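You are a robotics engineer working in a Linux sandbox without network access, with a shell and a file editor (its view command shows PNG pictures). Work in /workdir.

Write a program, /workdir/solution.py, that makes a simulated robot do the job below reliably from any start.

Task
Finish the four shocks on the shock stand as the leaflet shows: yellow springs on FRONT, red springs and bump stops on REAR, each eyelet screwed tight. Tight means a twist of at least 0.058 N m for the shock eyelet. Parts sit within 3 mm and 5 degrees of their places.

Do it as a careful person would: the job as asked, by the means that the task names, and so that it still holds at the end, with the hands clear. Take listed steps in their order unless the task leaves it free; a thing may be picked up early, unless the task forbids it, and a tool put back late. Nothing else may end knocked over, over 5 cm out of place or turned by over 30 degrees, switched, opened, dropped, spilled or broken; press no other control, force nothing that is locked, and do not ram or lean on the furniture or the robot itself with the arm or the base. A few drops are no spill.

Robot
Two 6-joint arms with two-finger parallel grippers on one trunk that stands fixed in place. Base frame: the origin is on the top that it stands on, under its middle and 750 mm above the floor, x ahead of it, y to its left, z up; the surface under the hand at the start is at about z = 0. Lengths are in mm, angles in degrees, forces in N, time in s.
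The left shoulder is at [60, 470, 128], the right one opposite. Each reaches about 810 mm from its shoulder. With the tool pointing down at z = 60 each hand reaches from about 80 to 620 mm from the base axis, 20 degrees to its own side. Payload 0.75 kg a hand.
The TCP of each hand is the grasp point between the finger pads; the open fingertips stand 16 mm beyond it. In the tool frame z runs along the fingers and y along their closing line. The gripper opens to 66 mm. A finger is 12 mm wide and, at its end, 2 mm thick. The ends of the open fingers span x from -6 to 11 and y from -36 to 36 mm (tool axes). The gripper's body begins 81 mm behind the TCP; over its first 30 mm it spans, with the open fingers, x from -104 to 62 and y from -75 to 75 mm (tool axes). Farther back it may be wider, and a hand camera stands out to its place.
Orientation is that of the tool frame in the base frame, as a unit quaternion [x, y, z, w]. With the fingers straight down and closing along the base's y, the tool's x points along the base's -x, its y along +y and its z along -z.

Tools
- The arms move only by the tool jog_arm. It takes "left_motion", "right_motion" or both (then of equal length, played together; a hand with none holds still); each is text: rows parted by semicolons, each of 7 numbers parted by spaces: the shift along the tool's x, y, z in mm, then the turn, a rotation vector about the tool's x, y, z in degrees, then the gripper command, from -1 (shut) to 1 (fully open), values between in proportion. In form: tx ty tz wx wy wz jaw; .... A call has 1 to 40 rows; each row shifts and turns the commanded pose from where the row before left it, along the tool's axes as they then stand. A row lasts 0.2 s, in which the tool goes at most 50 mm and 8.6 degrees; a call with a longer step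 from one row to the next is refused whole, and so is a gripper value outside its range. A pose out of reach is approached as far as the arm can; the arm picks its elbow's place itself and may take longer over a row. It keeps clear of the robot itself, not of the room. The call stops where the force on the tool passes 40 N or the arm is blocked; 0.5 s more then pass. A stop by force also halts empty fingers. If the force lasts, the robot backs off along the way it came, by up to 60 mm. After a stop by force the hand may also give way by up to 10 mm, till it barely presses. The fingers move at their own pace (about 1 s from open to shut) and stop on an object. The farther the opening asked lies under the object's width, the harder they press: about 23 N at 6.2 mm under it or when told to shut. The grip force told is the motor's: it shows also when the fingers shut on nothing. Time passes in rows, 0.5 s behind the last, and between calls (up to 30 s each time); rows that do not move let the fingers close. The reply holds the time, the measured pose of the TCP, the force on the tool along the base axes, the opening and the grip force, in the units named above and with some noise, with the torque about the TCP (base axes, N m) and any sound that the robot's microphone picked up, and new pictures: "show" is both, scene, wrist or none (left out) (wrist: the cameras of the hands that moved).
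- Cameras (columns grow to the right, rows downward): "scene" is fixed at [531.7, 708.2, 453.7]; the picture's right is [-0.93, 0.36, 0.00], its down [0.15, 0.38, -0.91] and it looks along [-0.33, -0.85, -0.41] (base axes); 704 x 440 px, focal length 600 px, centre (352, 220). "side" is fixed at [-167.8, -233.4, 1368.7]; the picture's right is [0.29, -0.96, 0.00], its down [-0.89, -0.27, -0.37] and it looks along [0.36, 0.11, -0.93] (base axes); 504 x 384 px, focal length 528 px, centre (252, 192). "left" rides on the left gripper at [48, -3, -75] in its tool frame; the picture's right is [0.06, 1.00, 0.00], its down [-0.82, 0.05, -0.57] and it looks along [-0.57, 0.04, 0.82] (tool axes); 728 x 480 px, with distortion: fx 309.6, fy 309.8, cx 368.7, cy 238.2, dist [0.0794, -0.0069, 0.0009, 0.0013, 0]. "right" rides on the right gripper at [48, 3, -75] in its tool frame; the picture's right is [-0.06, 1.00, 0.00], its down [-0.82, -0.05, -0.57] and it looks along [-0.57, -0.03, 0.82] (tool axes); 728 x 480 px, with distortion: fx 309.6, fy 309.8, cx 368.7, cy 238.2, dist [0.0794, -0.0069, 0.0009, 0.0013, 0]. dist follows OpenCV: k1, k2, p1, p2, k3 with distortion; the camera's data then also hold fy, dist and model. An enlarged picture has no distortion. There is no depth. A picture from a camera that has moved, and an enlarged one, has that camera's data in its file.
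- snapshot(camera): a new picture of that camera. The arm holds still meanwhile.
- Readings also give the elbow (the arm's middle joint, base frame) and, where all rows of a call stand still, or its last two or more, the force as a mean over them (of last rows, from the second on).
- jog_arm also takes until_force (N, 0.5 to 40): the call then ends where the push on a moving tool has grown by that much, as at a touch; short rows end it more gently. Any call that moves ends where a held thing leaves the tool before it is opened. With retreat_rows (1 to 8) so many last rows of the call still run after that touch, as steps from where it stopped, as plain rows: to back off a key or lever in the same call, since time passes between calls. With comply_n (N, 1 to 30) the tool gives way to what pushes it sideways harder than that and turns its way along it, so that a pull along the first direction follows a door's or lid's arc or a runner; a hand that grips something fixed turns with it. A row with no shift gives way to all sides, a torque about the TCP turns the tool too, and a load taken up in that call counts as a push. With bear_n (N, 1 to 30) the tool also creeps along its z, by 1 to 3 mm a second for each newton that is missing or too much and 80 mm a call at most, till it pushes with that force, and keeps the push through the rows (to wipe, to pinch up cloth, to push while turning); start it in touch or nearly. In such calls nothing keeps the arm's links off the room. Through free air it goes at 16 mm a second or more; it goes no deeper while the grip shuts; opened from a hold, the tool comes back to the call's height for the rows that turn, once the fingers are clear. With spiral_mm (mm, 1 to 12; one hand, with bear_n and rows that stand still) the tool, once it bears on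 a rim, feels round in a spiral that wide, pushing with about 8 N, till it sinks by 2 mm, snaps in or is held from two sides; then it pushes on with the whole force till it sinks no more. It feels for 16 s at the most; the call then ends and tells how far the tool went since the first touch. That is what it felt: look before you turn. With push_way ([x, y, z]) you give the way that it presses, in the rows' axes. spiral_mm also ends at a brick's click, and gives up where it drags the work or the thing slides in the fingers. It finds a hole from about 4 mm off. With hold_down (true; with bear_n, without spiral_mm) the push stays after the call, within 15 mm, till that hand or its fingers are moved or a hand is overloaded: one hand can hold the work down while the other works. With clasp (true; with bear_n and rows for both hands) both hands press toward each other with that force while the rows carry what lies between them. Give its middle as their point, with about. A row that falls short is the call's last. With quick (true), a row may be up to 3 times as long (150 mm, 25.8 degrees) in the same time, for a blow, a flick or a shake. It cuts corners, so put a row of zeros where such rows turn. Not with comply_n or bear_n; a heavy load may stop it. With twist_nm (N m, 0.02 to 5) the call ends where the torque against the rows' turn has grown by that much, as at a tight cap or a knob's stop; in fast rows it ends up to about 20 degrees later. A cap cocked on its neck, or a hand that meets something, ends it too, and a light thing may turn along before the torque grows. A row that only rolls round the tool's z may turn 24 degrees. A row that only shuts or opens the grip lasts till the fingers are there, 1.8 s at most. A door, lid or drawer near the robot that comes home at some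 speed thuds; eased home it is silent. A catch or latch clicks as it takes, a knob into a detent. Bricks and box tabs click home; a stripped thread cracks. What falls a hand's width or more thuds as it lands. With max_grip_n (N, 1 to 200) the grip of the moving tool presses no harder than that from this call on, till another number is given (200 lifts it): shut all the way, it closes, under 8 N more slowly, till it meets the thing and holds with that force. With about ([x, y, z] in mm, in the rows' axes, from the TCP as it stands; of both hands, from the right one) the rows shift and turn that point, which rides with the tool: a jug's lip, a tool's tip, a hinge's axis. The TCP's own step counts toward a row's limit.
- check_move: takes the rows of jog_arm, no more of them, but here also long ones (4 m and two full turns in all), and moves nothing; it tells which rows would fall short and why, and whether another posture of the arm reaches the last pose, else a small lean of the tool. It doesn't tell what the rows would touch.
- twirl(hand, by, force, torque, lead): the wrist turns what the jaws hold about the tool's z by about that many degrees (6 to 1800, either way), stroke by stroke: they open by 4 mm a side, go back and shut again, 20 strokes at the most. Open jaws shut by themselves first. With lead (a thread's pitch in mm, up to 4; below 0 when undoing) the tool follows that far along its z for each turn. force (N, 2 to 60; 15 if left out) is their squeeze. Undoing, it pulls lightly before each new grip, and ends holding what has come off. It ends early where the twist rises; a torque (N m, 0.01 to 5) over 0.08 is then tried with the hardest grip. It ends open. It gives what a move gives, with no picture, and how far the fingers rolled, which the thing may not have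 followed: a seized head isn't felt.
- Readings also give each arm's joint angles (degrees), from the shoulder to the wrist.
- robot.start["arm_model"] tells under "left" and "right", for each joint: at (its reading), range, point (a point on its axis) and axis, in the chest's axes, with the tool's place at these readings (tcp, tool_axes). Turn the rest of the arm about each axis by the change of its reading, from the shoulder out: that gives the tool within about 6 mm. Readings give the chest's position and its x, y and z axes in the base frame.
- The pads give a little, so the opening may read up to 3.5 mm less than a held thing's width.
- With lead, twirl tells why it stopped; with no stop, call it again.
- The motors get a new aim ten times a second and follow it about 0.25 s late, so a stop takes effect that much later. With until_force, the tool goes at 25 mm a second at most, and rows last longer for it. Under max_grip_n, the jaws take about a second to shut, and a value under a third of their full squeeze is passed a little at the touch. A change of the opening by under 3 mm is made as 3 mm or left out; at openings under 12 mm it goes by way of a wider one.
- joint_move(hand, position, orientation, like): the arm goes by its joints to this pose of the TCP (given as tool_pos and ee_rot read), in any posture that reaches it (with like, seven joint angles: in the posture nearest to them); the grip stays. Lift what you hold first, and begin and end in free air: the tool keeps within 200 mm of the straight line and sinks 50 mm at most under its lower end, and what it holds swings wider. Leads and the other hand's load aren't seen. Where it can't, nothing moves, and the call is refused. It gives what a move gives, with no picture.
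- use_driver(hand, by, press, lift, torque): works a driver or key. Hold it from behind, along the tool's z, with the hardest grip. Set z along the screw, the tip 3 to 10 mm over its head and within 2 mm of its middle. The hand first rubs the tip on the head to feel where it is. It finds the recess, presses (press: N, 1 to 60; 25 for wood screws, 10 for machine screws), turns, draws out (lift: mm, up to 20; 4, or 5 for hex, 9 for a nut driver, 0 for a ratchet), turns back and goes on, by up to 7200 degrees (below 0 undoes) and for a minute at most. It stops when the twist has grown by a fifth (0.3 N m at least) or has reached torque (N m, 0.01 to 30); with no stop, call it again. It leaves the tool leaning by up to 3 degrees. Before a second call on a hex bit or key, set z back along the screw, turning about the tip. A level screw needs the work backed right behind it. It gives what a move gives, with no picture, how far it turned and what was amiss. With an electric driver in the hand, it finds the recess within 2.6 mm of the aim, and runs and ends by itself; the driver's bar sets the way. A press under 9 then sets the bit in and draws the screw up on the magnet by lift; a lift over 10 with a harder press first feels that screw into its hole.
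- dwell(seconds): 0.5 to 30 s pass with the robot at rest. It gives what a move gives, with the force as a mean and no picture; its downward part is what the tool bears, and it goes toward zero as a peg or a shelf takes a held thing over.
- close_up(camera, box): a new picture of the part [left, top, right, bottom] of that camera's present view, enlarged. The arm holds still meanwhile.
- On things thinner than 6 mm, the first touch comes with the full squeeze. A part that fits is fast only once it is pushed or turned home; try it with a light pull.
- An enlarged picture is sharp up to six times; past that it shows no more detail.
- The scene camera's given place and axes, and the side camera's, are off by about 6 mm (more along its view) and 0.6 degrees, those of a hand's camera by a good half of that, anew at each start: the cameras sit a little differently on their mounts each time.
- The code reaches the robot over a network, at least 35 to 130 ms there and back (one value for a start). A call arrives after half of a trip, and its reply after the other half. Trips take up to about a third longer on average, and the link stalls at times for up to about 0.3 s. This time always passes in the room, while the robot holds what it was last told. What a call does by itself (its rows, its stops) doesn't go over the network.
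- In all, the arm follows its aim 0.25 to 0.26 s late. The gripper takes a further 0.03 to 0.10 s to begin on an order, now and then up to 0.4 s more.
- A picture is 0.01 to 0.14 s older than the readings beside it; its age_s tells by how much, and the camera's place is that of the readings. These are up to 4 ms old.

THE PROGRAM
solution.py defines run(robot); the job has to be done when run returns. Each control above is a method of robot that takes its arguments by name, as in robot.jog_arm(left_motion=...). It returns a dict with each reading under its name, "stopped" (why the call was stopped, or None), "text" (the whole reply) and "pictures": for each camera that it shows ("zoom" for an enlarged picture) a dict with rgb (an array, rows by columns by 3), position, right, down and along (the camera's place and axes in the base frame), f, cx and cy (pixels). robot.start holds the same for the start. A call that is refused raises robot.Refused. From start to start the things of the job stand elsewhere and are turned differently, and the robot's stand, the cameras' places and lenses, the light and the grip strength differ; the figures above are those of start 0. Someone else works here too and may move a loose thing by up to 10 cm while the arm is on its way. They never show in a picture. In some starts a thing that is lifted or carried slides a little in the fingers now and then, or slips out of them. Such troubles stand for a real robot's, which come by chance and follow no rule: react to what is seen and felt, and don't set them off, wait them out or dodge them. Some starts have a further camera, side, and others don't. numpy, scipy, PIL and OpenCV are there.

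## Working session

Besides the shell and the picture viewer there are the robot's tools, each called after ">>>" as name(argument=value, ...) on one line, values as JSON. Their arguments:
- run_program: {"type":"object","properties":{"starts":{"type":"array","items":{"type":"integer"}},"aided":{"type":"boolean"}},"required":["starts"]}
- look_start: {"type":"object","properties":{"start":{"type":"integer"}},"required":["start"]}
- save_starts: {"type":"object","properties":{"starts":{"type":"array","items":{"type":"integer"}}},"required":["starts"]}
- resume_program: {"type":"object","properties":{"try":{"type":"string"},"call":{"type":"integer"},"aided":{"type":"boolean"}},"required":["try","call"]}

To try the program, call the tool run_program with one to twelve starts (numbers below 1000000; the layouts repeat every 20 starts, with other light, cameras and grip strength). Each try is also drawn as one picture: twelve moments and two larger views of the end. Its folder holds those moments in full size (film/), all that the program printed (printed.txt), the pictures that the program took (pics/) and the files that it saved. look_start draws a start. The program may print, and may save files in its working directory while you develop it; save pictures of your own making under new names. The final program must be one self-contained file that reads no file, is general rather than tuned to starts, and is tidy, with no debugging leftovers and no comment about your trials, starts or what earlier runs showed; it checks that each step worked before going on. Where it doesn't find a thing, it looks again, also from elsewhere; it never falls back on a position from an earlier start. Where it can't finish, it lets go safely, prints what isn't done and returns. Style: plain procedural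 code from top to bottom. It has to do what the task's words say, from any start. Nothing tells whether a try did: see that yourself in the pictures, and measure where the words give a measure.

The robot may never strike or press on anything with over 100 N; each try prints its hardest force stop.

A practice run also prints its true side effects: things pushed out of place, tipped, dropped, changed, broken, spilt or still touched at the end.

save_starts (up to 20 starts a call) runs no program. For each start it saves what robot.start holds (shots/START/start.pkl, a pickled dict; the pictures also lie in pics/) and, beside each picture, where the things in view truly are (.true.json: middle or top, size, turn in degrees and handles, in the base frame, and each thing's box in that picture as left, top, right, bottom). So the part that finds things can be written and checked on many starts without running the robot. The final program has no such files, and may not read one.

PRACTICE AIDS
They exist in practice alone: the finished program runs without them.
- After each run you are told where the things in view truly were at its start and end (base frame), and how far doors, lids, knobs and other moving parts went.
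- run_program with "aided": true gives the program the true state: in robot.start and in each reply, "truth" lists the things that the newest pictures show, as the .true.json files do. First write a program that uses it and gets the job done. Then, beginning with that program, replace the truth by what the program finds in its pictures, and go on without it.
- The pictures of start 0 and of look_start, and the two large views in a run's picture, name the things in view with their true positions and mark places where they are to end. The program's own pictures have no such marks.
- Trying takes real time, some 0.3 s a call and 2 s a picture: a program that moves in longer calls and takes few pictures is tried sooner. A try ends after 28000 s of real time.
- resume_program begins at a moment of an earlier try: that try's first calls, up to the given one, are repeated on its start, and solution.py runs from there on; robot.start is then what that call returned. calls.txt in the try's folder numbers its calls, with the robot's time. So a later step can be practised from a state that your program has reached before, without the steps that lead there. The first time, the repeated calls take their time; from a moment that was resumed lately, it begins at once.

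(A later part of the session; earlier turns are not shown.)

```bash
cd /workdir && cat src/p3_room.py src/p6_plans.py
```

```text
# ---------------------------------------------------------------- obstacles and ways round them

PAD = np.array([2.5, 0.0, 16.0])
TRAVEL_HEIGHT = 108.0


def hand_points(opening):
    """Points on the skin of the fingers and of the gripper's body, in the tool's frame."""
    points = []
    for back in (0, 3, 6, 9, 12, 16, 20, 24, 28, 33, 38, 44, 50, 57, 64, 71, 78, 86):
        for across in (-1, 0, 1):
            for out in (0, 2 + 0.21 * back):
                points += [[PAD[0] + across * (5.3 + 0.26 * back), side * (opening / 2 + out), PAD[2] - back]
                           for side in (-1, 1)]
    for left, right, half, low, high in ((-38, 28, 75, -78, -125), (28, 62, 10, -75, -97), (-112, -40, 32, -90, -142)):
        xs, ys = (np.linspace(a, b, int((b - a) / 8) + 2) for a, b in ((left, right), (-half, half)))
        points += [[x, y, low] for x in xs for y in ys]
        points += [[x, y, z] for x in (left, right) for y in ys[::3] for z in ((low + high) / 2, high)]
    points += [[40 * np.cos(angle), 40 * np.sin(angle), z] for angle in np.arange(8) * np.pi / 4 for z in (-160, -215)]
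    return np.array(points)


def part_points(part):
    """Points round a part, in the frame in which its pose is given."""
    shape = SHAPES[part["kind"]]
    angles = np.arange(12) * np.pi / 6
    ring = np.c_[np.cos(angles), np.sin(angles), np.zeros(12)] * shape["radius"]
    levels = np.linspace(-0.5, 0.5, int(shape["height"] / 15) + 2) * shape["height"]
    return apply(part["pose"], np.vstack([ring + Z * level for level in levels]))


def carried_points(hand):
    arm = ARM[hand]
    if arm["held"] is None:
        return hand_points(arm["opening"])
    return np.vstack([hand_points(arm["gap"]), part_points(arm["held"])])


def obstacles(leave_out=()):
    """Upright cylinders (x, y, radius, top) round the loose things and the shocks."""
    rows = [[0.0, 0.0, 50.0, 900.0]] + [[*ARM[hand]["shoulder"][:2], 110.0, 170.0] for hand in HANDS]
    rows += WORLD["lumps"]
    for part in WORLD["parts"]:
        if not any(part is other for other in leave_out):
            points = part_points(part)
            radius = np.linalg.norm(points[:, :2] - part["pose"][:2, 3], axis=1).max()
            rows.append([*part["pose"][:2, 3], radius, points[:, 2].max()])
    for shock in WORLD["shocks"]:
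        if not any(shock is other for other in leave_out):
            rows += [[*shock["foot"][:2], radius, top] for radius, top in shock_outline(shock)]
    return np.array(rows)


def beyond_box(points, box):
    """How far points lie outside a box (lower and upper corner) as seen from above; negative inside."""
    outside = np.maximum(box[0] - points[..., :2], points[..., :2] - box[1])
    return np.linalg.norm(np.maximum(outside, 0), axis=-1) + np.minimum(outside.max(-1), 0)


def apart(beside, above):
    return np.hypot(np.maximum(beside, 0), np.maximum(above, 0)) + np.minimum(np.maximum(beside, above), 0)


def clearance(points, cylinders):
    """The distance from each point to the nearest thing that stands on the table or the board."""
    low, high = points[:, :2].min(0), points[:, :2].max(0)
    near = cylinders[beyond_box(cylinders, (low, high)) < cylinders[:, 2] + 30]
    result = np.full(len(points), 30.0)
    if len(near):
        beside = np.linalg.norm(points[:, None, :2] - near[:, :2], axis=2) - near[:, 2]
        result = np.minimum(result, apart(beside, points[:, 2:] - near[:, 3]).min(1))
    return np.minimum(result, apart(beyond_box(points, WORLD["stand"]), points[:, 2] - STAND_Z))


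def headroom(points):
    """The distance from each point to the table or the board."""
    return np.minimum(points[:, 2], apart(beyond_box(points, WORLD["board"]), points[:, 2] - MAT_Z))


def outreach(points):
    """How deep points go into the space of the leaflet, which leans back, or of what stands beside the board."""
    foot, right, left = WORLD["leaflet"]
    x, y, z = points.T
    ahead = np.minimum(x - foot + 10 - 0.55 * z, np.minimum(y - right, left - y) + 20)
    aside = np.maximum(y - WORLD["board"][1][1], WORLD["board"][0][1] - y) - 70
    return max(0.0, 2 * ahead.max(), np.minimum(aside, 125 - z).max())


def column(hand, tool, height):
    """The joint angles along the vertical from a pose up to a height above it."""
    return [angles_for(hand, leaned(hand, lifted(tool, rise)) if rise else tool)
            for rise in np.linspace(0, height, int(height / 12) + 2)]


def plan_travel(hand, goal):
    """Legs straight up, across by the joints, and straight down, which keep clear of everything."""
    start, points, cylinders = true_tool(hand), carried_points(hand), obstacles()
    lowest = [apply(tool, points)[:, 2].min() for tool in (start, goal)]
    best = None
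    for level in TRAVEL_HEIGHT + np.array([8, 40, 60, 75, 90, 110, 135]):
        up, down = (column(hand, tool, max(level - low, 0)) for tool, low in zip((start, goal), lowest))
        across = np.linspace(up[-1], down[-1], int(np.abs(up[-1] - down[-1]) @ [14, 14, 10, 6, 6, 3]) + 2)
        clouds = [apply(tool_at(hand, angles), points) for angles in across]
        room = min(min(clearance(cloud, cylinders).min(), cloud[:, 2].min() - TRAVEL_HEIGHT + 20) for cloud in clouds)
        room -= max(outreach(cloud) for cloud in clouds) / 5
        if best is None or room > best[0] + 1:
            best = room, [leg for leg in (up, across, down[::-1]) if np.ptp(leg, axis=0).max() > 1e-4]
        if room >= 15:
            break
    if best[0] < 2:
        raise Trouble("the %s hand has no free way" % hand)
    return best[1]


def travel(hand, goal, rest=1):
    if not ARM[hand]["in step"]:
        tool = true_tool(hand)
        lowest = apply(tool, carried_points(hand))[:, 2].min()
        if lowest < TRAVEL_HEIGHT + 70:
            follow(hand, [column(hand, tool, TRAVEL_HEIGHT + 70 - lowest)])
        get_in_step(hand)
    if WORLD["working"] not in (None, hand):
        park(WORLD["working"])
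    WORLD["working"], ARM[hand]["outlook"] = hand, None
    follow(hand, plan_travel(hand, goal), rest=rest)


def park(hand):
    """Takes a hand out of the way, to where its camera looks along the board."""
    travel(hand, pose(downward(-SIDE[hand] * 98 * DEG, -18 * DEG), [415, SIDE[hand] * 345, 255]))
    ARM[hand]["opening"] = FULL_GAP if ARM[hand]["held"] is None else 0.0
    play(hand, [], 4)
    WORLD["working"] = None


def sight_pose(hand, point, yaw, pitch, distance):
    """The pose of the tool from which its camera has a point ahead, above the fingers."""
    camera = pose(downward(yaw, pitch), [0, 0, 0]) @ camera_mount(hand)
    return pose(downward(yaw, pitch), point - apply(camera, unit(np.array([0, -0.12, 1])) * distance))


def sight_choices(hand, point, slant, earlier, leave_out):
    """The poses from which a hand can look at a place, each with its cost."""
    now, points = joints(hand, ARM[hand]["read"]), carried_points(hand)
    cylinders, screens = obstacles(), obstacles(leave_out)
    choices = []
    for yaw in np.arange(18) * 20 * DEG:
        for pitch in 28 * DEG - slant + np.array([0, -10, 10]) * DEG:
            for distance in (190, 230, 270, 310, 360):
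                tool = sight_pose(hand, point, yaw, pitch, distance)
                if reach_margin(hand, tool) < 3 * DEG:
                    continue
                cloud = apply(tool, points)
                if cloud[:, 2].min() < TRAVEL_HEIGHT + 10 or clearance(cloud, cylinders).min() < 20:
                    continue
                way = unit((tool @ camera_mount(hand))[:3, 3] - point)
                sight = clearance(point + np.outer(np.arange(20, 160, 7), way), screens).min()
                turns = [np.arccos(min(way @ unit(view["camera"][:3, 3] - point), 1)) for view in earlier]
                cost = (np.abs(angles_for(hand, tool) - now) @ [1, 1, 1, 0.5, 0.5, 0.5] + distance / 150
                        + 3 * abs(np.arccos(way[2]) - slant) + outreach(cloud) / 10 + 0.3 * max(0, 14 - sight)
                        + 8 * sum(max(0, 45 * DEG - turn) for turn in turns))
                choices.append((cost, tool))
                break
    return choices


def look_at(hand, point, size, slant, earlier=(), leave_out=()):
    """An enlarged picture of a place, slanted so far from above and from another side than the earlier views.

    The other hand takes it if this one cannot.
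    """
    for looking in (hand, OTHER[hand]):
        choices = sight_choices(looking, point, slant, earlier, leave_out)
        if choices:
            travel(looking, min(choices, key=first)[1], rest=3)
            return enlarge(look(looking), point, size)
    raise Trouble("neither hand can look at that place")
# ---------------------------------------------------------------- choosing grips and places

YAWS = np.arange(24) * 15 * DEG
LOWEST_PITCH, HIGHEST_PITCH = -57 * DEG, 43 * DEG
PITCHES = np.array([-56, -52, -44, -36, -27, -18, -9, 0, 9, 18, 27, 34, 38, 42]) * DEG
UPRIGHT_PITCHES = np.array([0, -10, -20, -30]) * DEG
SWERVES = np.array([0, -22, 22]) * DEG
CANTS = np.array([0, -11, 11, -22, 22, -40, 40]) * DEG
PLAY = 12.0
LEAST_ROOM = 2.5
DETOUR = 3.0
RING_LEAD = 46 * DEG


def stands(part):
    return tilt_of(part["pose"]) < (20 if part["kind"] == "eyelet" else 8) * DEG


def is_endwise(part, rotation=np.eye(3)):
    """Whether a tool so turned closes along a part's axis."""
    return abs(part["pose"][:3, 2] @ rotation[:3, 1]) > 0.7


def hold_on(part, rotation):
    """The width at which a tool so turned takes a part, and the ends of the line in it that the pads are to cover."""
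    kind, shape = part["kind"], SHAPES[part["kind"]]
    half, width = shape["height"] / 2, 2 * shape["radius"]
    if is_endwise(part, rotation):
        return shape["height"], part["pose"][:3, 3] + np.outer([-4.5, 4.5], np.cross(Z, part["pose"][:3, 2]))
    if kind == "eyelet":
        width, low, high = (7.0, 4.5, 14.0) if stands(part) else (11.0, -13.0, -4.0)
    elif "spring" in kind:
        low, high = half - 22, half
    else:
        low, high = -2.0 if kind == "cup" else 0.5 - half, half - 0.5
    return width, apply(part["pose"], np.outer([low, high], Z))


def pitch_of(tool):
    return np.arctan2(tool[2, 0], -tool[2, 2])


def effort(hand, tool, rise, points, cylinders):
    """How awkward it is to come down to a pose from a height above it. Infinite where it cannot be done."""
    angles = np.array([angles_for(hand, tool), angles_for(hand, leaned(hand, lifted(tool, rise)))])
    margin = min(np.min(angles - LOWEST_ANGLES), np.min(HIGHEST_ANGLES - angles))
    if margin < 0 or angles[0, 2] < STEADY_BEND - 8 * DEG:
        return np.inf
    cloud = apply(tool, points)
    rooms = np.array([clearance(cloud, cylinders).min(), headroom(cloud[points[:, 2] < -14]).min(), 30.0])
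    if cloud[:, 2].min() < MAT_Z - 1.5:
        rooms[2] = 2 * apart(beyond_box(cloud, WORLD["board"]), cloud[:, 2] - MAT_Z).min()
    if rooms.min() < LEAST_ROOM:
        return np.inf
    stretch = max(STEADY_BEND + 4 * DEG - angles[1, 2], 0)
    posture = 8 / (margin / DEG + 4) + 0.1 * abs(angles[0, 5]) + 3 * stretch
    return np.sum([5, 3, 3] / rooms) + outreach(cloud) / 12 + posture


def grip_pose(part, rotation, cylinders):
    """The share of a part that the pads can cover while they keep clear of all else, and the tool's pose for it."""
    width, ends = hold_on(part, rotation)
    line = np.linspace(*ends, 12)
    tips = np.array([PAD + [x * (5.3 + 0.26 * back), y * ((width + PLAY) / 2 + out * (2 + 0.21 * back)), -back]
                     for back in (0, 3, 6, 9, 12, 16, 20) for x in (-1, 0, 1) for y in (-1, 1) for out in (0, 1)])
    tips, depth = tips @ rotation.T, np.ptp(line @ rotation[:, 2]) / 2
    depth = depth + 1.5 * (rotation[2, 2] > -0.995) if stands(part) else max(depth + 1.5, 4.0)
    best = (-1.0, None)
    for across, aside in product((0, -3, 3), (0, -2, 2, -4, 4, -5, 5)):
        penalty = 0.015 * abs(aside) + 0.06 * abs(across)
        if best[0] + penalty > 0.97:
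            continue
        place = line.mean(0) - rotation @ (PAD + [aside, across, -depth])
        while headroom(tips + place).min() < 1.6:
            place = place + 0.5 * Z
        local = (line - place) @ rotation - PAD
        inside = np.minimum(-local[:, 2], 4.5 - 0.2 * local[:, 2] - np.abs(local[:, 0]))
        has_room = clearance(tips + place, cylinders).min() > LEAST_ROOM
        cover = np.clip(inside + 0.5, 0, 2).mean() / 2 * has_room - penalty
        if cover > best[0]:
            best = cover, pose(rotation, place)
    return best


def approaches(part, cramped):
    """The turns of the tool in which a part may be taken, each with the cost of its being pitched or askew."""
    frame = part["pose"]
    if part["kind"] == "eyelet" and stands(part):
        yaws, pitches = heading(frame) + np.array([0, np.pi]), UPRIGHT_PITCHES[:3]
    else:
        yaws = YAWS if abs(frame[2, 2]) > 0.97 else np.arctan2(frame[1, 2], frame[0, 2]) + np.array([0, np.pi])
        pitches = UPRIGHT_PITCHES if stands(part) else PITCHES
    angles = list(product(yaws, pitches, [0], [0]))
    if cramped:
        angles = list(product(yaws, PITCHES, SWERVES if len(yaws) == 2 else [0], CANTS))
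        if abs(frame[2, 2]) < 0.3 and "spring" not in part["kind"]:
            angles += product(yaws + np.pi / 2, PITCHES[3:-3], SWERVES / 2, [0])
    return [(rot(downward(yaw)[:, 0] * cant) @ downward(yaw + swerve, pitch),
             np.abs([pitch, swerve, cant]) @ [0.5, 4, 4]) for yaw, pitch, swerve, cant in angles]


def grips(part, cramped):
    """For each hand and each angle between fingers and part, the best way to take it: effort, hand and tool's pose."""
    frame, best = part["pose"], {}
    cylinders = np.vstack([obstacles([part]), *part.get("pegs", [])])
    ends = [frame, frame @ HALF_TURN] if "spring" in part["kind"] and frame[2, 2] < 0.3 else [frame]
    for end, (rotation, cost) in product(ends, approaches(part, cramped)):
        cover, tool = grip_pose(dict(part, pose=end), rotation, cylinders)
        if cover < 0.15:
            continue
        for failed in part["failed grips"]:
            cost += 2.0 * (np.abs(failed[:3, :3] - rotation).max() < 0.3) + (abs(failed[:3, 1] @ rotation[:, 1]) > 0.99)
        slant = round(np.arctan2(*(end[:3, 2] @ rotation)[[0, 2]]) / (4 * DEG))
        points = hand_points(hold_on(part, rotation)[0] + PLAY)
        for hand in HANDS:
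            total = cost + 0.25 / cover + effort(hand, tool, 35, points, cylinders) + 0.2 * (hand != WORLD["working"])
            key = hand, slant, is_endwise(part, rotation)
            if total < best.get(key, (np.inf,))[0]:
                best[key] = total, hand, tool
    return sorted(best.values(), key=first)


def as_held(part, tool):
    """The part in the tool's frame, once the fingers have closed on it."""
    frame = inverse(tool) @ part["pose"]
    upward = PAD - frame[:3, 3] if "spring" in part["kind"] else -Z
    if part["kind"] not in ("cup", "eyelet") and frame[:3, 2] @ upward < 0:
        frame = frame @ HALF_TURN
    axis = unit(frame[:3, 2] * (Y if is_endwise(part, tool) else X + Z))
    return {"kind": part["kind"], "pose": pose(align(frame[:3, 2], axis) @ frame[:3, :3], frame[:3, 3] * (X + Z)),
            "width": hold_on(part, tool)[0]}


def underside(part):
    return apply(part["pose"], -Z * SHAPES[part["kind"]]["height"] / 2)


def placing(held, yaw, tilt, place):
    """The pose of the tool that tips the held part so far about the closing line and rests it on a place."""
    rotation = downward(yaw)
    if not is_endwise(held):
        rotation = align(rotation @ held["pose"][:3, 2], rot(rotation[:, 1] * tilt) @ Z) @ rotation
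    height = -lowest_point(SHAPES[held["kind"]], rotation @ held["pose"][:3, :3])
    return pose(rotation, place + Z * height - rotation @ held["pose"][:3, 3])


def on_shock(hand, held, shock, yaw, level):
    """The pose of the tool that has the held part on a shock's axis with its underside at a level."""
    place = np.r_[shock["foot"][:2], level]
    return leaned(hand, placing(held, yaw, 0.0, place), place, STEADY_BEND, 1.5)


def plan_mounting(hand, held, shock):
    """The effort of putting the held part on a shock, the yaw for it, and the level at which to let go."""
    kind, best = held["kind"], (np.inf, None, None)
    yaws, seat = YAWS, seat_level(kind, shock)
    if kind == "eyelet":
        ring = heading(placing(held, 0.0, 0.0, np.zeros(3)) @ held["pose"])
        yaws, seat = heading(WORLD["stand frame"]) - ring + RING_LEAD + np.array([-0.5, 0.5]) * np.pi, seat + ENGAGED
    excess = max(abs(pitch_of(placing(held, 0.0, 0.0, np.zeros(3))) / DEG + 10) - 24, 0)
    if excess > 8 or is_endwise(held):
        return best
    points, cylinders = hand_points(held["width"] + 5), obstacles()
    for yaw in yaws:
        lean = tilt_of(on_shock(hand, held, shock, yaw, tip_level(shock) + 8) @ held["pose"])
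        if lean > (6 if kind == "eyelet" else 1) * DEG:
            continue
        for level in np.arange(seat, max(seat, min(seat + 26, entry_level(kind, shock) - 14)) + 0.1, 2):
            tool = on_shock(hand, held, shock, yaw, level)
            cost = effort(hand, tool, tip_level(shock) + 20 - level, points, cylinders)
            total = cost + (level - seat) / 30 + 0.2 * lean / DEG + 0.5 * excess
            best = min(best, (total, yaw, level), key=first)
            if cost < 1.4:
                break
    return best


def free_spots(hands):
    """A few places on the mat with room round them, where these hands work well."""
    places = CELLS[::10, ::10].reshape(-1, 2)
    places = places[beyond_box(places, WORLD["board"]) < -30]
    cylinders = np.vstack([obstacles(), [[*place, 25, 0] for place in WORLD["pegs"]]])
    room = np.minimum((np.linalg.norm(places[:, None] - cylinders[:, :2], axis=2) - cylinders[:, 2]).min(1),
                      beyond_box(places, WORLD["stand"]))
    reach = np.max([np.abs(np.linalg.norm(places - ARM[hand]["shoulder"][:2], axis=1) - 380) for hand in hands], 0)
    costs, spots = 60 / np.clip(room, 1, 90) + (reach / 130) ** 2 + 100 * (room < 28), []
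    while len(spots) < 5 and costs.min() < 100:
        spots.append((costs.min() / 2, np.r_[places[costs.argmin()], MAT_Z]))
        costs[np.linalg.norm(places - spots[-1][1][:2], axis=1) < 40] = np.inf
    return spots


def resting(held, yaw, tilt, spot):
    """The pose of the tool for letting go of a part on the mat, and how far the part then still has to fall."""
    tool = placing(held, yaw, tilt, spot)
    fall = max(MAT_Z + 0.8 - apply(tool, hand_points(held["width"]))[:, 2].min(), 0)
    return lifted(tool, fall), fall


def regrip_effort(hand, part, yaw, points, cylinders):
    """The effort of taking a part that was laid down with the fingers pitched far enough to turn it up."""
    turns = downward(yaw, 40 * DEG), downward(yaw + np.pi, -52 * DEG)
    return min(effort(hand, grip_pose(part, turn, cylinders)[1], 35, points, cylinders) for turn in turns)


def plan_setting_down(hand, held, spots):
    """The effort of putting the held part on the mat so that it is better to take, with place, yaw and tilt.

    It is stood upright if the hand can be pitched that far, else laid on its side, and else left upside down.
    """
    best, lying = (np.inf, None, None, None), 97 if held["kind"] == "eyelet" else 90
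    points, cylinders = hand_points(held["width"] + PLAY), obstacles()
    for degrees, extra in (([0, 4, -4, 8, -8], 0), ([lying, -lying, lying - 4.5, 4.5 - lying], 0), ([180], 3 * DETOUR)):
        tilts = [tilt for tilt in np.array(degrees) * DEG
                 if LOWEST_PITCH < pitch_of(placing(held, 0.0, tilt, np.zeros(3))) < HIGHEST_PITCH]
        for tilt, (spot_cost, spot), yaw in product(tilts[:3], spots, YAWS[::2]):
            tool, fall = resting(held, yaw, tilt, spot)
            cost = effort(hand, tool, 35, points, cylinders) + spot_cost + min(6 * abs(tilt), DETOUR) + extra + fall / 3
            if abs(tilt) > 1 and cost < best[0]:
                part = {"kind": held["kind"], "pose": tool @ held["pose"]}
                cost += regrip_effort(hand, part, yaw + np.pi * (tilt < 0), points, cylinders)
            best = min(best, (cost, spot, yaw, tilt), key=first)
        if best[0] < np.inf:
            break
    return best


def hand_beside(shock):
    return "left" if shock["foot"][1] > 0 else "right"


def best_grip(part, shock, cramped):
    """The effort, the hand and the pose of its tool that bring a part to a shock, or nearer to it."""
    choices, best = grips(part, cramped), (np.inf, None, None)
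    spots = {hand: free_spots((hand, hand_beside(shock))) for hand in HANDS}
    for cost, hand, tool in choices:
        if cost < best[0]:
            best = min(best, (cost + plan_mounting(hand, as_held(part, tool), shock)[0], hand, tool), key=first)
    for cost, hand, tool in choices:
        if cost + DETOUR + 0.5 < best[0]:
            cost += DETOUR + plan_setting_down(hand, as_held(part, tool), spots[hand])[0]
            best = min(best, (cost, hand, tool), key=first)
    return best


def choose_grip(part, shock):
    """The hand and the pose for taking a part: square to it if there is room, and else askew or by its ends."""
    for cramped in (len(part["failed grips"]) > 1, True):
        _, hand, tool = best_grip(part, shock, cramped)
        if hand is not None:
            note("grip", hand, _, heading(tool) / DEG, pitch_of(tool) / DEG, cramped)  #D
            return hand, tool
    forget(part)
    WORLD["searched"].append((part["kind"], part["pose"][:3, 3]))
    raise Trouble("no hand can take the %s where it lies" % part["kind"])
```

```bash
cd /workdir && cat src/p8_screw.py src/p9_run.py; cat dev/hooks.py dev/r7.py; cat dev/lg.sh; cat dev/t62.py
```

```text
# ---------------------------------------------------------------- screwing the eyelets on

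THREAD_LENGTH = 4 * 360 * DEG
TIGHT = 0.10
TWIST_PER_ANGLE = 0.0035 / DEG
PAD_WINDUP = 3.5 * DEG
SCREW_GRIP = 18
SCREW_OPENING = 26.0
ON_AXIS = np.array([0.0, 0.0, 14.5])


def roll(hand, opening, turn):
    """Opens or shuts the fingers, and then turns the tool about its own axis."""
    arm, count = ARM[hand], int(abs(turn) / (23.5 * DEG)) + 1
    arm.update(opening=opening, aim=arm["aim"] @ pose(rot(Z * turn), [0, 0, 0]))
    jog(hand, [np.zeros(6)] + [np.r_[np.zeros(5), turn / DEG / count]] * count, max_grip_n=SCREW_GRIP)


def ring_grip(hand, shock):
    """The pose of the tool that has its axis on the shaft and its pads on the flats of the eyelet's ring."""
    still_up = ENGAGED * max(1 - shock["turned"] / THREAD_LENGTH, 0)
    ring = np.r_[shock["foot"][:2], seat_level("eyelet", shock) + still_up + 22]
    tools = [leaned(hand, pose(downward(shock["ring"] + half), ring + ON_AXIS), ring, 35 * DEG, 1.0)
             for half in (0, np.pi)]
    return min(tools, key=lambda tool: abs(angles_for(hand, tool)[5]))


def settle(hand, grip, way):
    """Lowers (way 1) or lifts (way -1) the open fingers to the height of a grip, and leaves the shoulder unstrained."""
    arm = ARM[hand]
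    for _ in range(5):
        if way * offset_from(hand, grip, ON_AXIS)[2] > 1.2:
            turn = way * max(abs(shoulder_turn(hand, grip, ON_AXIS)), 0.2 * DEG)
            play(hand, [joints(hand, arm["aim"]) + LIFT * turn * share for share in (0.5, 1)])
    play(hand, [joints(hand, arm["aim"]) - LIFT * FRICTION * way])
    note("settle", way, offset_from(hand, grip, ON_AXIS))  #D
    return offset_from(hand, grip, ON_AXIS)


def reach_ring(hand, shock):
    """Looks how the eyelet stands, and puts the open fingers round its ring."""
    seat = seat_level("eyelet", shock)
    ARM[hand]["opening"] = SCREW_OPENING
    travel(hand, raised(hand, ring_grip(hand, shock), ON_AXIS, 26), rest=3)
    views = look_twice(hand, np.r_[shock["foot"][:2], seat], 110)
    if not fit_stand(views, 5):
        find_stand(take_overview())
        raise Trouble("the stand was not where it had been")
    frame, _, share = pose_on_shock("eyelet", shock, views, [seat + 2], [np.zeros(3)])
    if share > 0.65 * LEAST_SHARE["eyelet"]:
        shock["ring"] = heading(frame)
    else:
        take_stock("eyelet", shock)
        travel(hand, raised(hand, ring_grip(hand, shock), ON_AXIS, 26))
    grip = ring_grip(hand, shock)
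    note("ring", hand, shock["ring"] / DEG, 180 - tilt_of(grip) / DEG, angles_for(hand, grip) / DEG)  #D
    for _ in range(4):
        hover(hand, raised(hand, grip, ON_AXIS, 10), ON_AXIS, 1.0)
        sink(hand, grip, ON_AXIS)
        if np.abs(settle(hand, grip, 1) * [1, 1, 0.7]).max() < 2:
            return
    raise Trouble("the fingers do not come to rest round the eyelet")


def mean_twist(hand):
    """The wrist's twist against a forward turn, friction included, as the mean of several readings."""
    readings = [ARM[hand]["twist"]]
    for _ in range(3):
        jog(hand, [])
        readings.append(ARM[hand]["twist"])
    note("twists", np.array(readings))  #D
    return np.mean(readings)


def turn_until_tight(hand, shock):
    """Turns the ring by half turns, and from the thread's end on by small steps, until it is tight.

    It goes on until the ring is in line with the stand, if that takes little more. Returns the twist reached.
    """
    arm = ARM[hand]
    roll(hand, SCREW_OPENING, -15 * DEG)
    roll(hand, SCREW_OPENING, 15 * DEG)
    frictions, twist = [mean_twist(hand)] * 2, 0.0
    roll(hand, 0.0, 0.0)
    flats = arm["gap"]
    while shock["turned"] < 2.5 * THREAD_LENGTH:
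        grip = ring_grip(hand, shock)
        offset = offset_from(hand, grip, ON_AXIS)
        askew = wrap(heading(true_tool(hand)) + PAD_WINDUP - heading(WORLD["stand frame"]) - np.pi / 2, np.pi)
        nearly_in_line, pried = 2 * DEG < askew < 30 * DEG, arm["gap"] > flats + 1.0
        note("screw", shock["turned"] / DEG, joints(hand, arm["read"])[5] / DEG, arm["gap"], arm["twist"], twist, offset, askew / DEG)  #D
        if twist > (0.8 if pried else 2 if nearly_in_line else 1) * TIGHT:
            note("tight", shock["turned"] / DEG, arm["gap"], np.array(frictions), twist, askew / DEG)  #D
            return twist
        if not 4.5 < arm["gap"] < 8.5 or np.hypot(*offset[:2]) > 4.5:
            raise Trouble("the fingers are not on the flats of the eyelet")
        back = np.pi * (joints(hand, arm["aim"])[5] > (60 if twist < 0.04 else 135) * DEG)
        if back or abs(offset[2]) > 3.5:
            roll(hand, SCREW_OPENING, -back)
            height = offset_from(hand, grip, ON_AXIS)[2]
            if abs(height) > 2.5:
                settle(hand, grip, np.sign(height))
        step = min(askew if nearly_in_line else max((1.3 * TIGHT - twist) / TWIST_PER_ANGLE, 4 * DEG), 18 * DEG)
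        if twist < 0.7 * TIGHT:
            step = max(step, min(THREAD_LENGTH - shock["turned"], 95 * DEG - joints(hand, arm["aim"])[5]))
        shock["turned"] += step
        roll(hand, 0.0, step)
        if shock["turned"] < THREAD_LENGTH + DEG and arm["twist"] < np.median(frictions) + 0.06:
            frictions.append(arm["twist"])
            twist = 0.0
        else:
            twist = mean_twist(hand) - np.median(frictions)
    raise Trouble("the eyelet turns without getting tight")


def screw_on(shock):
    """Screws a shock's eyelet tight, and looks whether it has come all the way down."""
    hand = max(HANDS, key=lambda hand: tilt_of(ring_grip(hand, shock)))
    reach_ring(hand, shock)
    twist = turn_until_tight(hand, shock)
    shock["ring"] = heading(true_tool(hand))
    set_opening(hand, SCREW_OPENING)
    slide(hand, lifted(true_tool(hand), 15), ON_AXIS, False)
    if height_over_seat("eyelet", shock, take_stock("eyelet", shock)) > 1.6:
        raise Trouble("the eyelet is not down on its cup")
    shock["tight"] = True
    print("The eyelet of %s is tight at %.2f N m." % (name_of(shock), twist))
# ---------------------------------------------------------------- the job

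def set_up(robot):
    """Until the board, the stand and the leaflet have been seen, the hands keep out of wide zones for them."""
    set_up_arms(robot)
    zone = (np.array([200.0, -400.0]), np.array([500.0, 400.0]))
    WORLD.update({"robot": robot, "board": zone, "stand": zone, "stand found": False, "shocks": [], "parts": [],
                  "lumps": [[350.0, 0.0, 250.0, 150.0]], "leaflet": (515.0, -400.0, 400.0), "pegs": None,
                  "searched": [], "lost": [], "surveys": 0, "working": None})


def name_of(shock):
    return "the %s %s shock" % ("outer" if abs(shock["along"]) > 50 else "inner", shock["kind"])


def persist(action, is_done, rounds, *arguments):
    """Repeats an action until it has had its effect, and clears up after each mishap. Returns whether it has."""
    for _ in range(rounds):
        try:
            for hand in HANDS:
                recover(hand)
            if is_done():
                return True
            action(*arguments)
        except (Trouble, WORLD["robot"].Refused, ValueError, IndexError, cv2.error) as trouble:
            print("Mishap: %s." % trouble)
            note("TROUBLE", traceback.format_exc(-2) if not isinstance(trouble, Trouble) else trouble)  #D
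    return is_done()


def begin():
    for hand in HANDS:
        park(hand)
    survey()


def is_finished(kind, shock):
    return shock["tight"] if kind == "eyelet" else kind in shock["parts"]


def advance(kind, shock):
    """Does the next thing that is needed to get a part into its place on a shock."""
    if shock["in doubt"]:
        take_stock(kind, shock)
    elif kind not in shock["parts"]:
        bring_part(kind, shock)
    else:
        checkpoint("screw%d" % shock["along"])  #D
        screw_on(shock)


def assemble():
    """Takes the leaflet's steps in their order, and stops at one that cannot be finished."""
    if not persist(begin, lambda: WORLD["pegs"] is not None, 3):
        return
    for kind in STEPS:
        for shock in sorted(missing(kind), key=lambda shock: shock["foot"][1]):
            checkpoint("%s%d" % (kind.replace(" ", ""), shock["along"]))  #D
            if not persist(advance, lambda: is_finished(kind, shock), 20, kind, shock):
                return


def report():
    undone = ["%s on %s" % (kind, name_of(shock)) for kind in STEPS for shock in missing(kind)]
    undone += ["tightening the eyelet of " + name_of(shock) for shock in WORLD["shocks"] if not shock["tight"]]
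    if not WORLD["shocks"]:
        print("Not done: anything, since the shock stand was not found.")
    else:
        print("Not done: %s." % "; ".join(undone) if undone else "All four shocks are finished.")


def run(robot):
    set_up(robot)
    assemble()
    persist(lambda: park(WORLD["working"]), lambda: WORLD["working"] is None, 3)
    report()
import pickle as _pk, time as _tm, os, traceback
np.set_printoptions(precision=2, suppress=True, linewidth=200, sign=' ', floatmode='fixed')
def dump(name,obj): _pk.dump(obj,open(name,'wb'))
def state(): return {'ARM':ARM,'WORLD':{k:v for k,v in WORLD.items() if k!='robot'}}
def start_no(): return int(os.getcwd().split('start')[-1].split('_')[0])
def restore(robot,path):
    x=_pk.load(open('/workdir/runs/'+path,'rb')); ARM.update(x[0]['ARM']); WORLD.update(x[0]['WORLD']); WORLD['robot']=robot; return x[1:]
def brief(r): return ' | '.join(l for l in r['text'].split('\n') if not l.startswith(('left','chest','right','clock')))
_T0=_tm.time(); CALLS=[0,0.0]; KEPT=[0]
def _f(x): return '%.2f'%x if isinstance(x,(float,np.floating)) else '('+' '.join(map(_f,x))+')' if isinstance(x,tuple) else str(x)
def note(*a):
    with open('log.txt','a') as f: f.write('%4d %4.0f %s\n'%(CALLS[0],_tm.time()-_T0,' '.join(map(_f,a))))
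def keep(tag,part,views,frame):
    KEPT[0]+=1; os.makedirs('kept',exist_ok=True)
    vs=[{k:(cv2.imencode('.jpg',v[k],[1,96])[1] if k=='rgb' else v[k]) for k in v if k not in('edges','mat')} for v in views]
    dump('kept/%04d_%s.pkl'%(CALLS[0],tag),(part,vs,frame,{h:{k:ARM[h][k] for k in('mount','errors')} for h in HANDS},{k:WORLD.get(k) for k in('shocks','stand frame','board')}))
class Spy:
    def __init__(s,r,n=0): s.r=r; s.Refused=r.Refused; s.start=r.start; s.last=None; CALLS[0]=n
    def __getattr__(s,n):
        def f(**k):
            CALLS[0]+=1; r=getattr(s.r,n)(**k); s.last=r
            if r.get('stopped') or r.get('sound'): note('!!',n,brief(r)[:300])
            return r
        return f
def checkpoint(name): note('== checkpoint',name); dump('%s.pkl'%name,(state(),CALLS[0]))
def resume(robot,path):
    n,=restore(robot,path); WORLD['robot']=Spy(robot,n)
_survey=survey
def survey():
    if WORLD['surveys']>=12: raise RuntimeError('too many surveys')
    note('SURVEY'); _survey()
# start 400-499: parts let fall over the shock, one eyelet taken off again; else plain
N=start_no(); _rng=np.random.default_rng(N); TEST=400<=N<500
DROPS={k:int(_rng.integers(1,3)) for k in STEPS if TEST}; OFF=[2 if TEST else -1]
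_hover=hover; _thread=thread; ARMED=[False]
def thread(hand,shock,yaw,release):
    k=ARM[hand]['held']['kind']
    if k in DROPS:
        DROPS[k]-=1; ARMED[0]=DROPS[k]==0
    return _thread(hand,shock,yaw,release)
def hover(hand,*a,**k):
    r=_hover(hand,*a,**k)
    if ARMED[0]:
        ARMED[0]=False; note('!! DROP',ARM[hand]['held']['kind'])
        set_opening(hand,ARM[hand]['gap']+8); 
        if 'spring' in ARM[hand]['held']['kind'] or ARM[hand]['held']['kind'] in('cup','eyelet'): slide(hand,lifted(true_tool(hand),22),PAD,False)
        set_opening(hand,0.0); ARM[hand].update({'aim':ARM[hand]['read'],'in step':False}); raise Trouble('practice drop')
    return r
_screw_on=screw_on
def screw_on(shock):
    OFF[0]-=1
    if OFF[0]==0:
        fr=take_stock('eyelet',shock); part=add_loose_part('eyelet',fr); shock['parts'].pop('eyelet')
        hand,grip=choose_grip(part,shock); pick(hand,part,grip); set_down(hand,hand); shock['parts']['eyelet']=seat_level('eyelet',shock)+ENGAGED
        note('!! TAKEN OFF')
    _screw_on(shock)
_run=run
def run(robot):
    try: _run(Spy(robot))
    except Exception: note(traceback.format_exc()); print(traceback.format_exc(-3))
    note('END')
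#!/bin/bash
# usage: lg.sh run [from] [to] : condensed log
awk -v a=${2:-0} -v b=${3:-99999} '($1+0>=a && $1+0<=b) || $1 !~ /^[0-9]+$/' /workdir/runs/$1/log.txt | grep -vE "^ *[0-9]+ +[0-9]+ (hover|nudge|shut|last look|grip)" | sed -E 's/ +/ /g; s/\[ /[/g; s/0\.00/0/g' | cut -c1-${W:-150}
from k import *
st,n=pickle.load(open('/workdir/runs/042_start421/eyelet28.pkl','rb')); ARM.update(st['ARM']); WORLD.update(st['WORLD'])
print(np.array(WORLD['lumps'])); print([(p['kind'],p['pose'][:3,3]) for p in WORLD['parts']]); print(WORLD['pegs'])
held,vs,frame=kept('042_start421/kept/0890_held.pkl')
tool=resting(held,240*DEG,4*DEG,np.array([240,135,16.]))[0]
a=angles_for('left',tool); print(a/DEG, tool[:3,3]); print(linkage('left',a)[0])
P=hand_points(11); C=apply(tool,P); i=np.argsort(C[:,2]+100*(P[:,2]>-60))[:5]; print(P[i],C[i])
ims=[cv2.resize(v['rgb'],(540,360)) for v in vs]
import glob
fs=sorted(glob.glob('/workdir/runs/042_start421/film/*.png')); print(fs)
cv2.imwrite('/workdir/v/a.png',np.hstack(ims)[...,::-1])
```

```bash
cd /workdir && sed -n '/^ *88[0-9] /,/^ *96[0-9] /p' runs/042_start421/log.txt | cut -c1-260 | head -70; ls runs/042_start421/pics | sed -n '1,400p' | tr '\n' ' ' | grep -oE '(88|89|9[0-5])[0-9]_[a-z]+\.png' | tr '\n' ' '; grep -nE '^ *(88[0-9]|89[0-9]|90[0-9]) ' runs/042_start421/calls.txt | cut -c1-200
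```

```text
 880 1510 last look [ 0.08  0.04  0.02] 67.32 0.66
 881 1511 hover [ 1.99 -0.88 -0.76]
 882 1511 hover [ 1.28 -0.39 -0.75]
 883 1512 nudge [ 0.30 -0.57 -1.22] [ 0.00  2.18  0.70 -0.76 -1.79  1.93] [-0.07  0.25 -0.14  0.01 -0.11  0.07] [ 0.00  0.00  1.00] 23.40
 884 1513 shut [-0.28 -0.47 -1.67] 9.90
 885 1515 nudge [ 0.35 -0.17 -1.06] [ 0.00 -2.20 -0.56  0.82  1.93 -2.19] [-0.01  0.23 -0.11  0.04 -0.04  0.26] [-0.10  0.00 -2.40] 9.90
 885 1515 set down [ 240.00  135.00   16.00] 240.00 4.00 -55.36 2.77
 890 1526 held [ 0.09  0.08 -0.07] [-0.10  0.01  0.03] (36.26 0.41) (36.52 0.41)
 891 1532 hover [ 6.49 -9.68 18.53]
 892 1537 hover [ 4.88 -6.07 17.20]
 893 1539 !! jog_arm stops so far: 1, the hardest at 42 N | stopped in row 4 (left hand): the force on the tool passed its limit at 42 N (the readings are from after the stop); the commanded pose is now the measured one
 893 1539 TROUBLE the left arm was stopped: stopped in row 4 (left hand): the force on the tool passed its limit at 42 N (the readings are from after the stop); the commanded pose is now the measured one
 894 1542 set down [ 240.00  135.00   16.00] 240.00 4.00 -55.37 2.76
 900 1550 held [-0.05  0.05 -0.06] [-0.09  0.19  0.00] (39.11 0.42) (39.83 0.43)
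 901 1555 hover [ 3.83 -8.87 17.02]
 902 1559 hover [ 5.05 -5.53 15.77]
 903 1563 !! jog_arm stops so far: 2, the hardest at 42 N | stopped in row 6 (left hand): the force on the tool passed its limit at 40 N (the readings are from after the stop); the commanded pose is now the measured one
 903 1563 TROUBLE the left arm was stopped: stopped in row 6 (left hand): the force on the tool passed its limit at 40 N (the readings are from after the stop); the commanded pose is now the measured one
 904 1565 set down [ 240.00  135.00   16.00] 240.00 4.00 -55.56 2.81
 910 1572 held [-1.98  0.12 -3.84] [  0.17 -18.01   1.25] (-21.83 0.08) (47.46 0.47)
 910 1573 set down [ 240.00  180.00   16.00] 210.00 0.00 -41.54 3.41
 914 1579 held [ 0.09  0.08 -0.15] [-0.09  0.05 -0.65] (18.69 0.32) (23.72 0.35)
 915 1581 hover [ 2.14  0.55 -0.75]
 916 1582 sink [ 0.59  1.58  0.78] 5 [-1.60  0.90  1.20] 9.90
 917 1584 sink [ 0.45  1.38  1.40] 5 [-1.20  2.70  3.10] 9.90
 919 1588 nudge [ 0.66 -0.97  0.15] [ 0.00 -1.92 -0.61  0.49  1.96 -1.66] [-0.05  0.11 -0.22 -0.04  0.02  0.12] [ 0.60 -0.20 -2.70] 22.80
 925 1596 examine eyelet [ 240.54  181.21   36.59] [ 240.20  182.09   30.25] 0.12 1.38 0.36
 925 1597 grip left 1.87 -61.87 0.00 False
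 928 1599 last look [-0.05  0.08 -0.00] 31.42 0.47
 929 1601 hover [-0.23  0.27 -0.42]
 930 1602 nudge [ 0.78 -1.28  2.10] [ 0.00  1.46  1.02 -0.04 -2.46  0.00] [ 0.02 -0.15 -0.27 -0.01  0.15 -0.15] [ 0.40 -0.50  1.80] 18.90
 931 1602 nudge [ 0.26 -0.74  0.72] [ 0.00  0.00  0.46 -0.02 -0.39  0.00] [-0.05  0.12 -0.30  0.07  0.27 -0.49] [ 2.40 -1.30 -0.40] 18.90
 932 1603 shut [ 0.16 -0.63  0.72] 5.70
 933 1605 nudge [ 0.52 -1.30  2.24] [ 0.00 -1.41 -1.09  0.08  2.63  0.28] [ 0.01 -0.34 -0.05 -0.08 -0.15 -0.10] [ 0.40 -0.80 -2.30] 5.70
 933 1605 mount eyelet 28.00 -43.69 3.00 0.82 42.22
 937 1610 held [-0.07  0.07  0.10] [-0.04 -0.14 -0.20] (22.31 0.39) (22.69 0.39)
 937 1611 stand [ 0.02 -0.40 -0.04] [ 0.01  0.02 -0.02] 131.35 0.30
 938 1613 hover [-0.25 -0.93 -1.00]
 939 1614 hover [ 1.28 -0.40 -0.41]
 940 1615 hover [ 1.40 -0.15 -2.48]
 941 1617 hover [ 0.03 -0.22 -2.12]
 942 1619 sink [-0.17  0.12  3.51] 5 [-3.70  3.70  1.90] 5.70
 945 1622 held [-0.19  0.03  0.06] [ 0.02 -0.26 -0.25] (18.24 0.35) (19.03 0.36)
 945 1622 depth 4.77
 947 1625 nudge [ 0.19 -0.04  1.50] [ 0.00  0.34 -3.46  0.02  3.12  0.00] [ 0.04 -0.08 -0.15 -0.06  0.07  0.02] [-3.50  6.50 -1.40] 18.90
 950 1629 on shock eyelet [ 0.05 -0.09  2.96] [ -0.01  -0.41 138.83] 36.49 0.45
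 950 1629 == checkpoint screw28
 954 1634 stand [-0.02 -0.01 -0.03] [ 0.01  0.01  0.00] 142.88 0.30
 954 1634 on shock eyelet [ 0.05 -0.04  2.81] [ -0.08  -0.27 136.21] 50.47 0.40
 954 1634 ring left 136.21 0.00 [-54.55 -47.50  44.83  -1.93  92.56 -12.06]
 955 1636 hover [ 1.23 -0.18 -6.75]
 956 1637 hover [ 0.76  0.56 -5.13]
 957 1638 hover [ 0.07  0.01  3.77]
 958 1638 sink [ 0.16 -1.19  4.15] 5 [-4.30  6.40 -2.40] 25.80
 961 1640 settle 1 [ 0.36 -2.01 -2.86]
880:880 1657.1 s close_up
881:881 1659.6 s jog_arm
882:882 1662.0 s jog_arm
883:883 1663.8 s jog_arm
884:884 1664.9 s jog_arm
885:885 1666.7 s jog_arm
886:886 1675.4 s jog_arm
887:887 1676.2 s jog_arm
888:888 1676.3 s snapshot
889:889 1676.4 s close_up
890:890 1676.5 s close_up
891:891 1679.6 s jog_arm
892:892 1682.0 s jog_arm
893:893 1683.2 s jog_arm
894:894 1684.5 s jog_arm
895:895 1686.7 s jog_arm
896:896 1687.5 s joint_move
897:897 1690.0 s jog_arm
898:898 1690.1 s snapshot
899:899 1690.3 s close_up
900:900 1690.3 s close_up
901:901 1693.5 s jog_arm
902:902 1695.8 s jog_arm
903:903 1697.6 s jog_arm
904:904 1699.0 s jog_arm
905:905 1701.1 s jog_arm
906:906 1701.9 s joint_move
907:907 1704.5 s jog_arm
908:908 1704.5 s snapshot
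909:909 1704.7 s close_up
```

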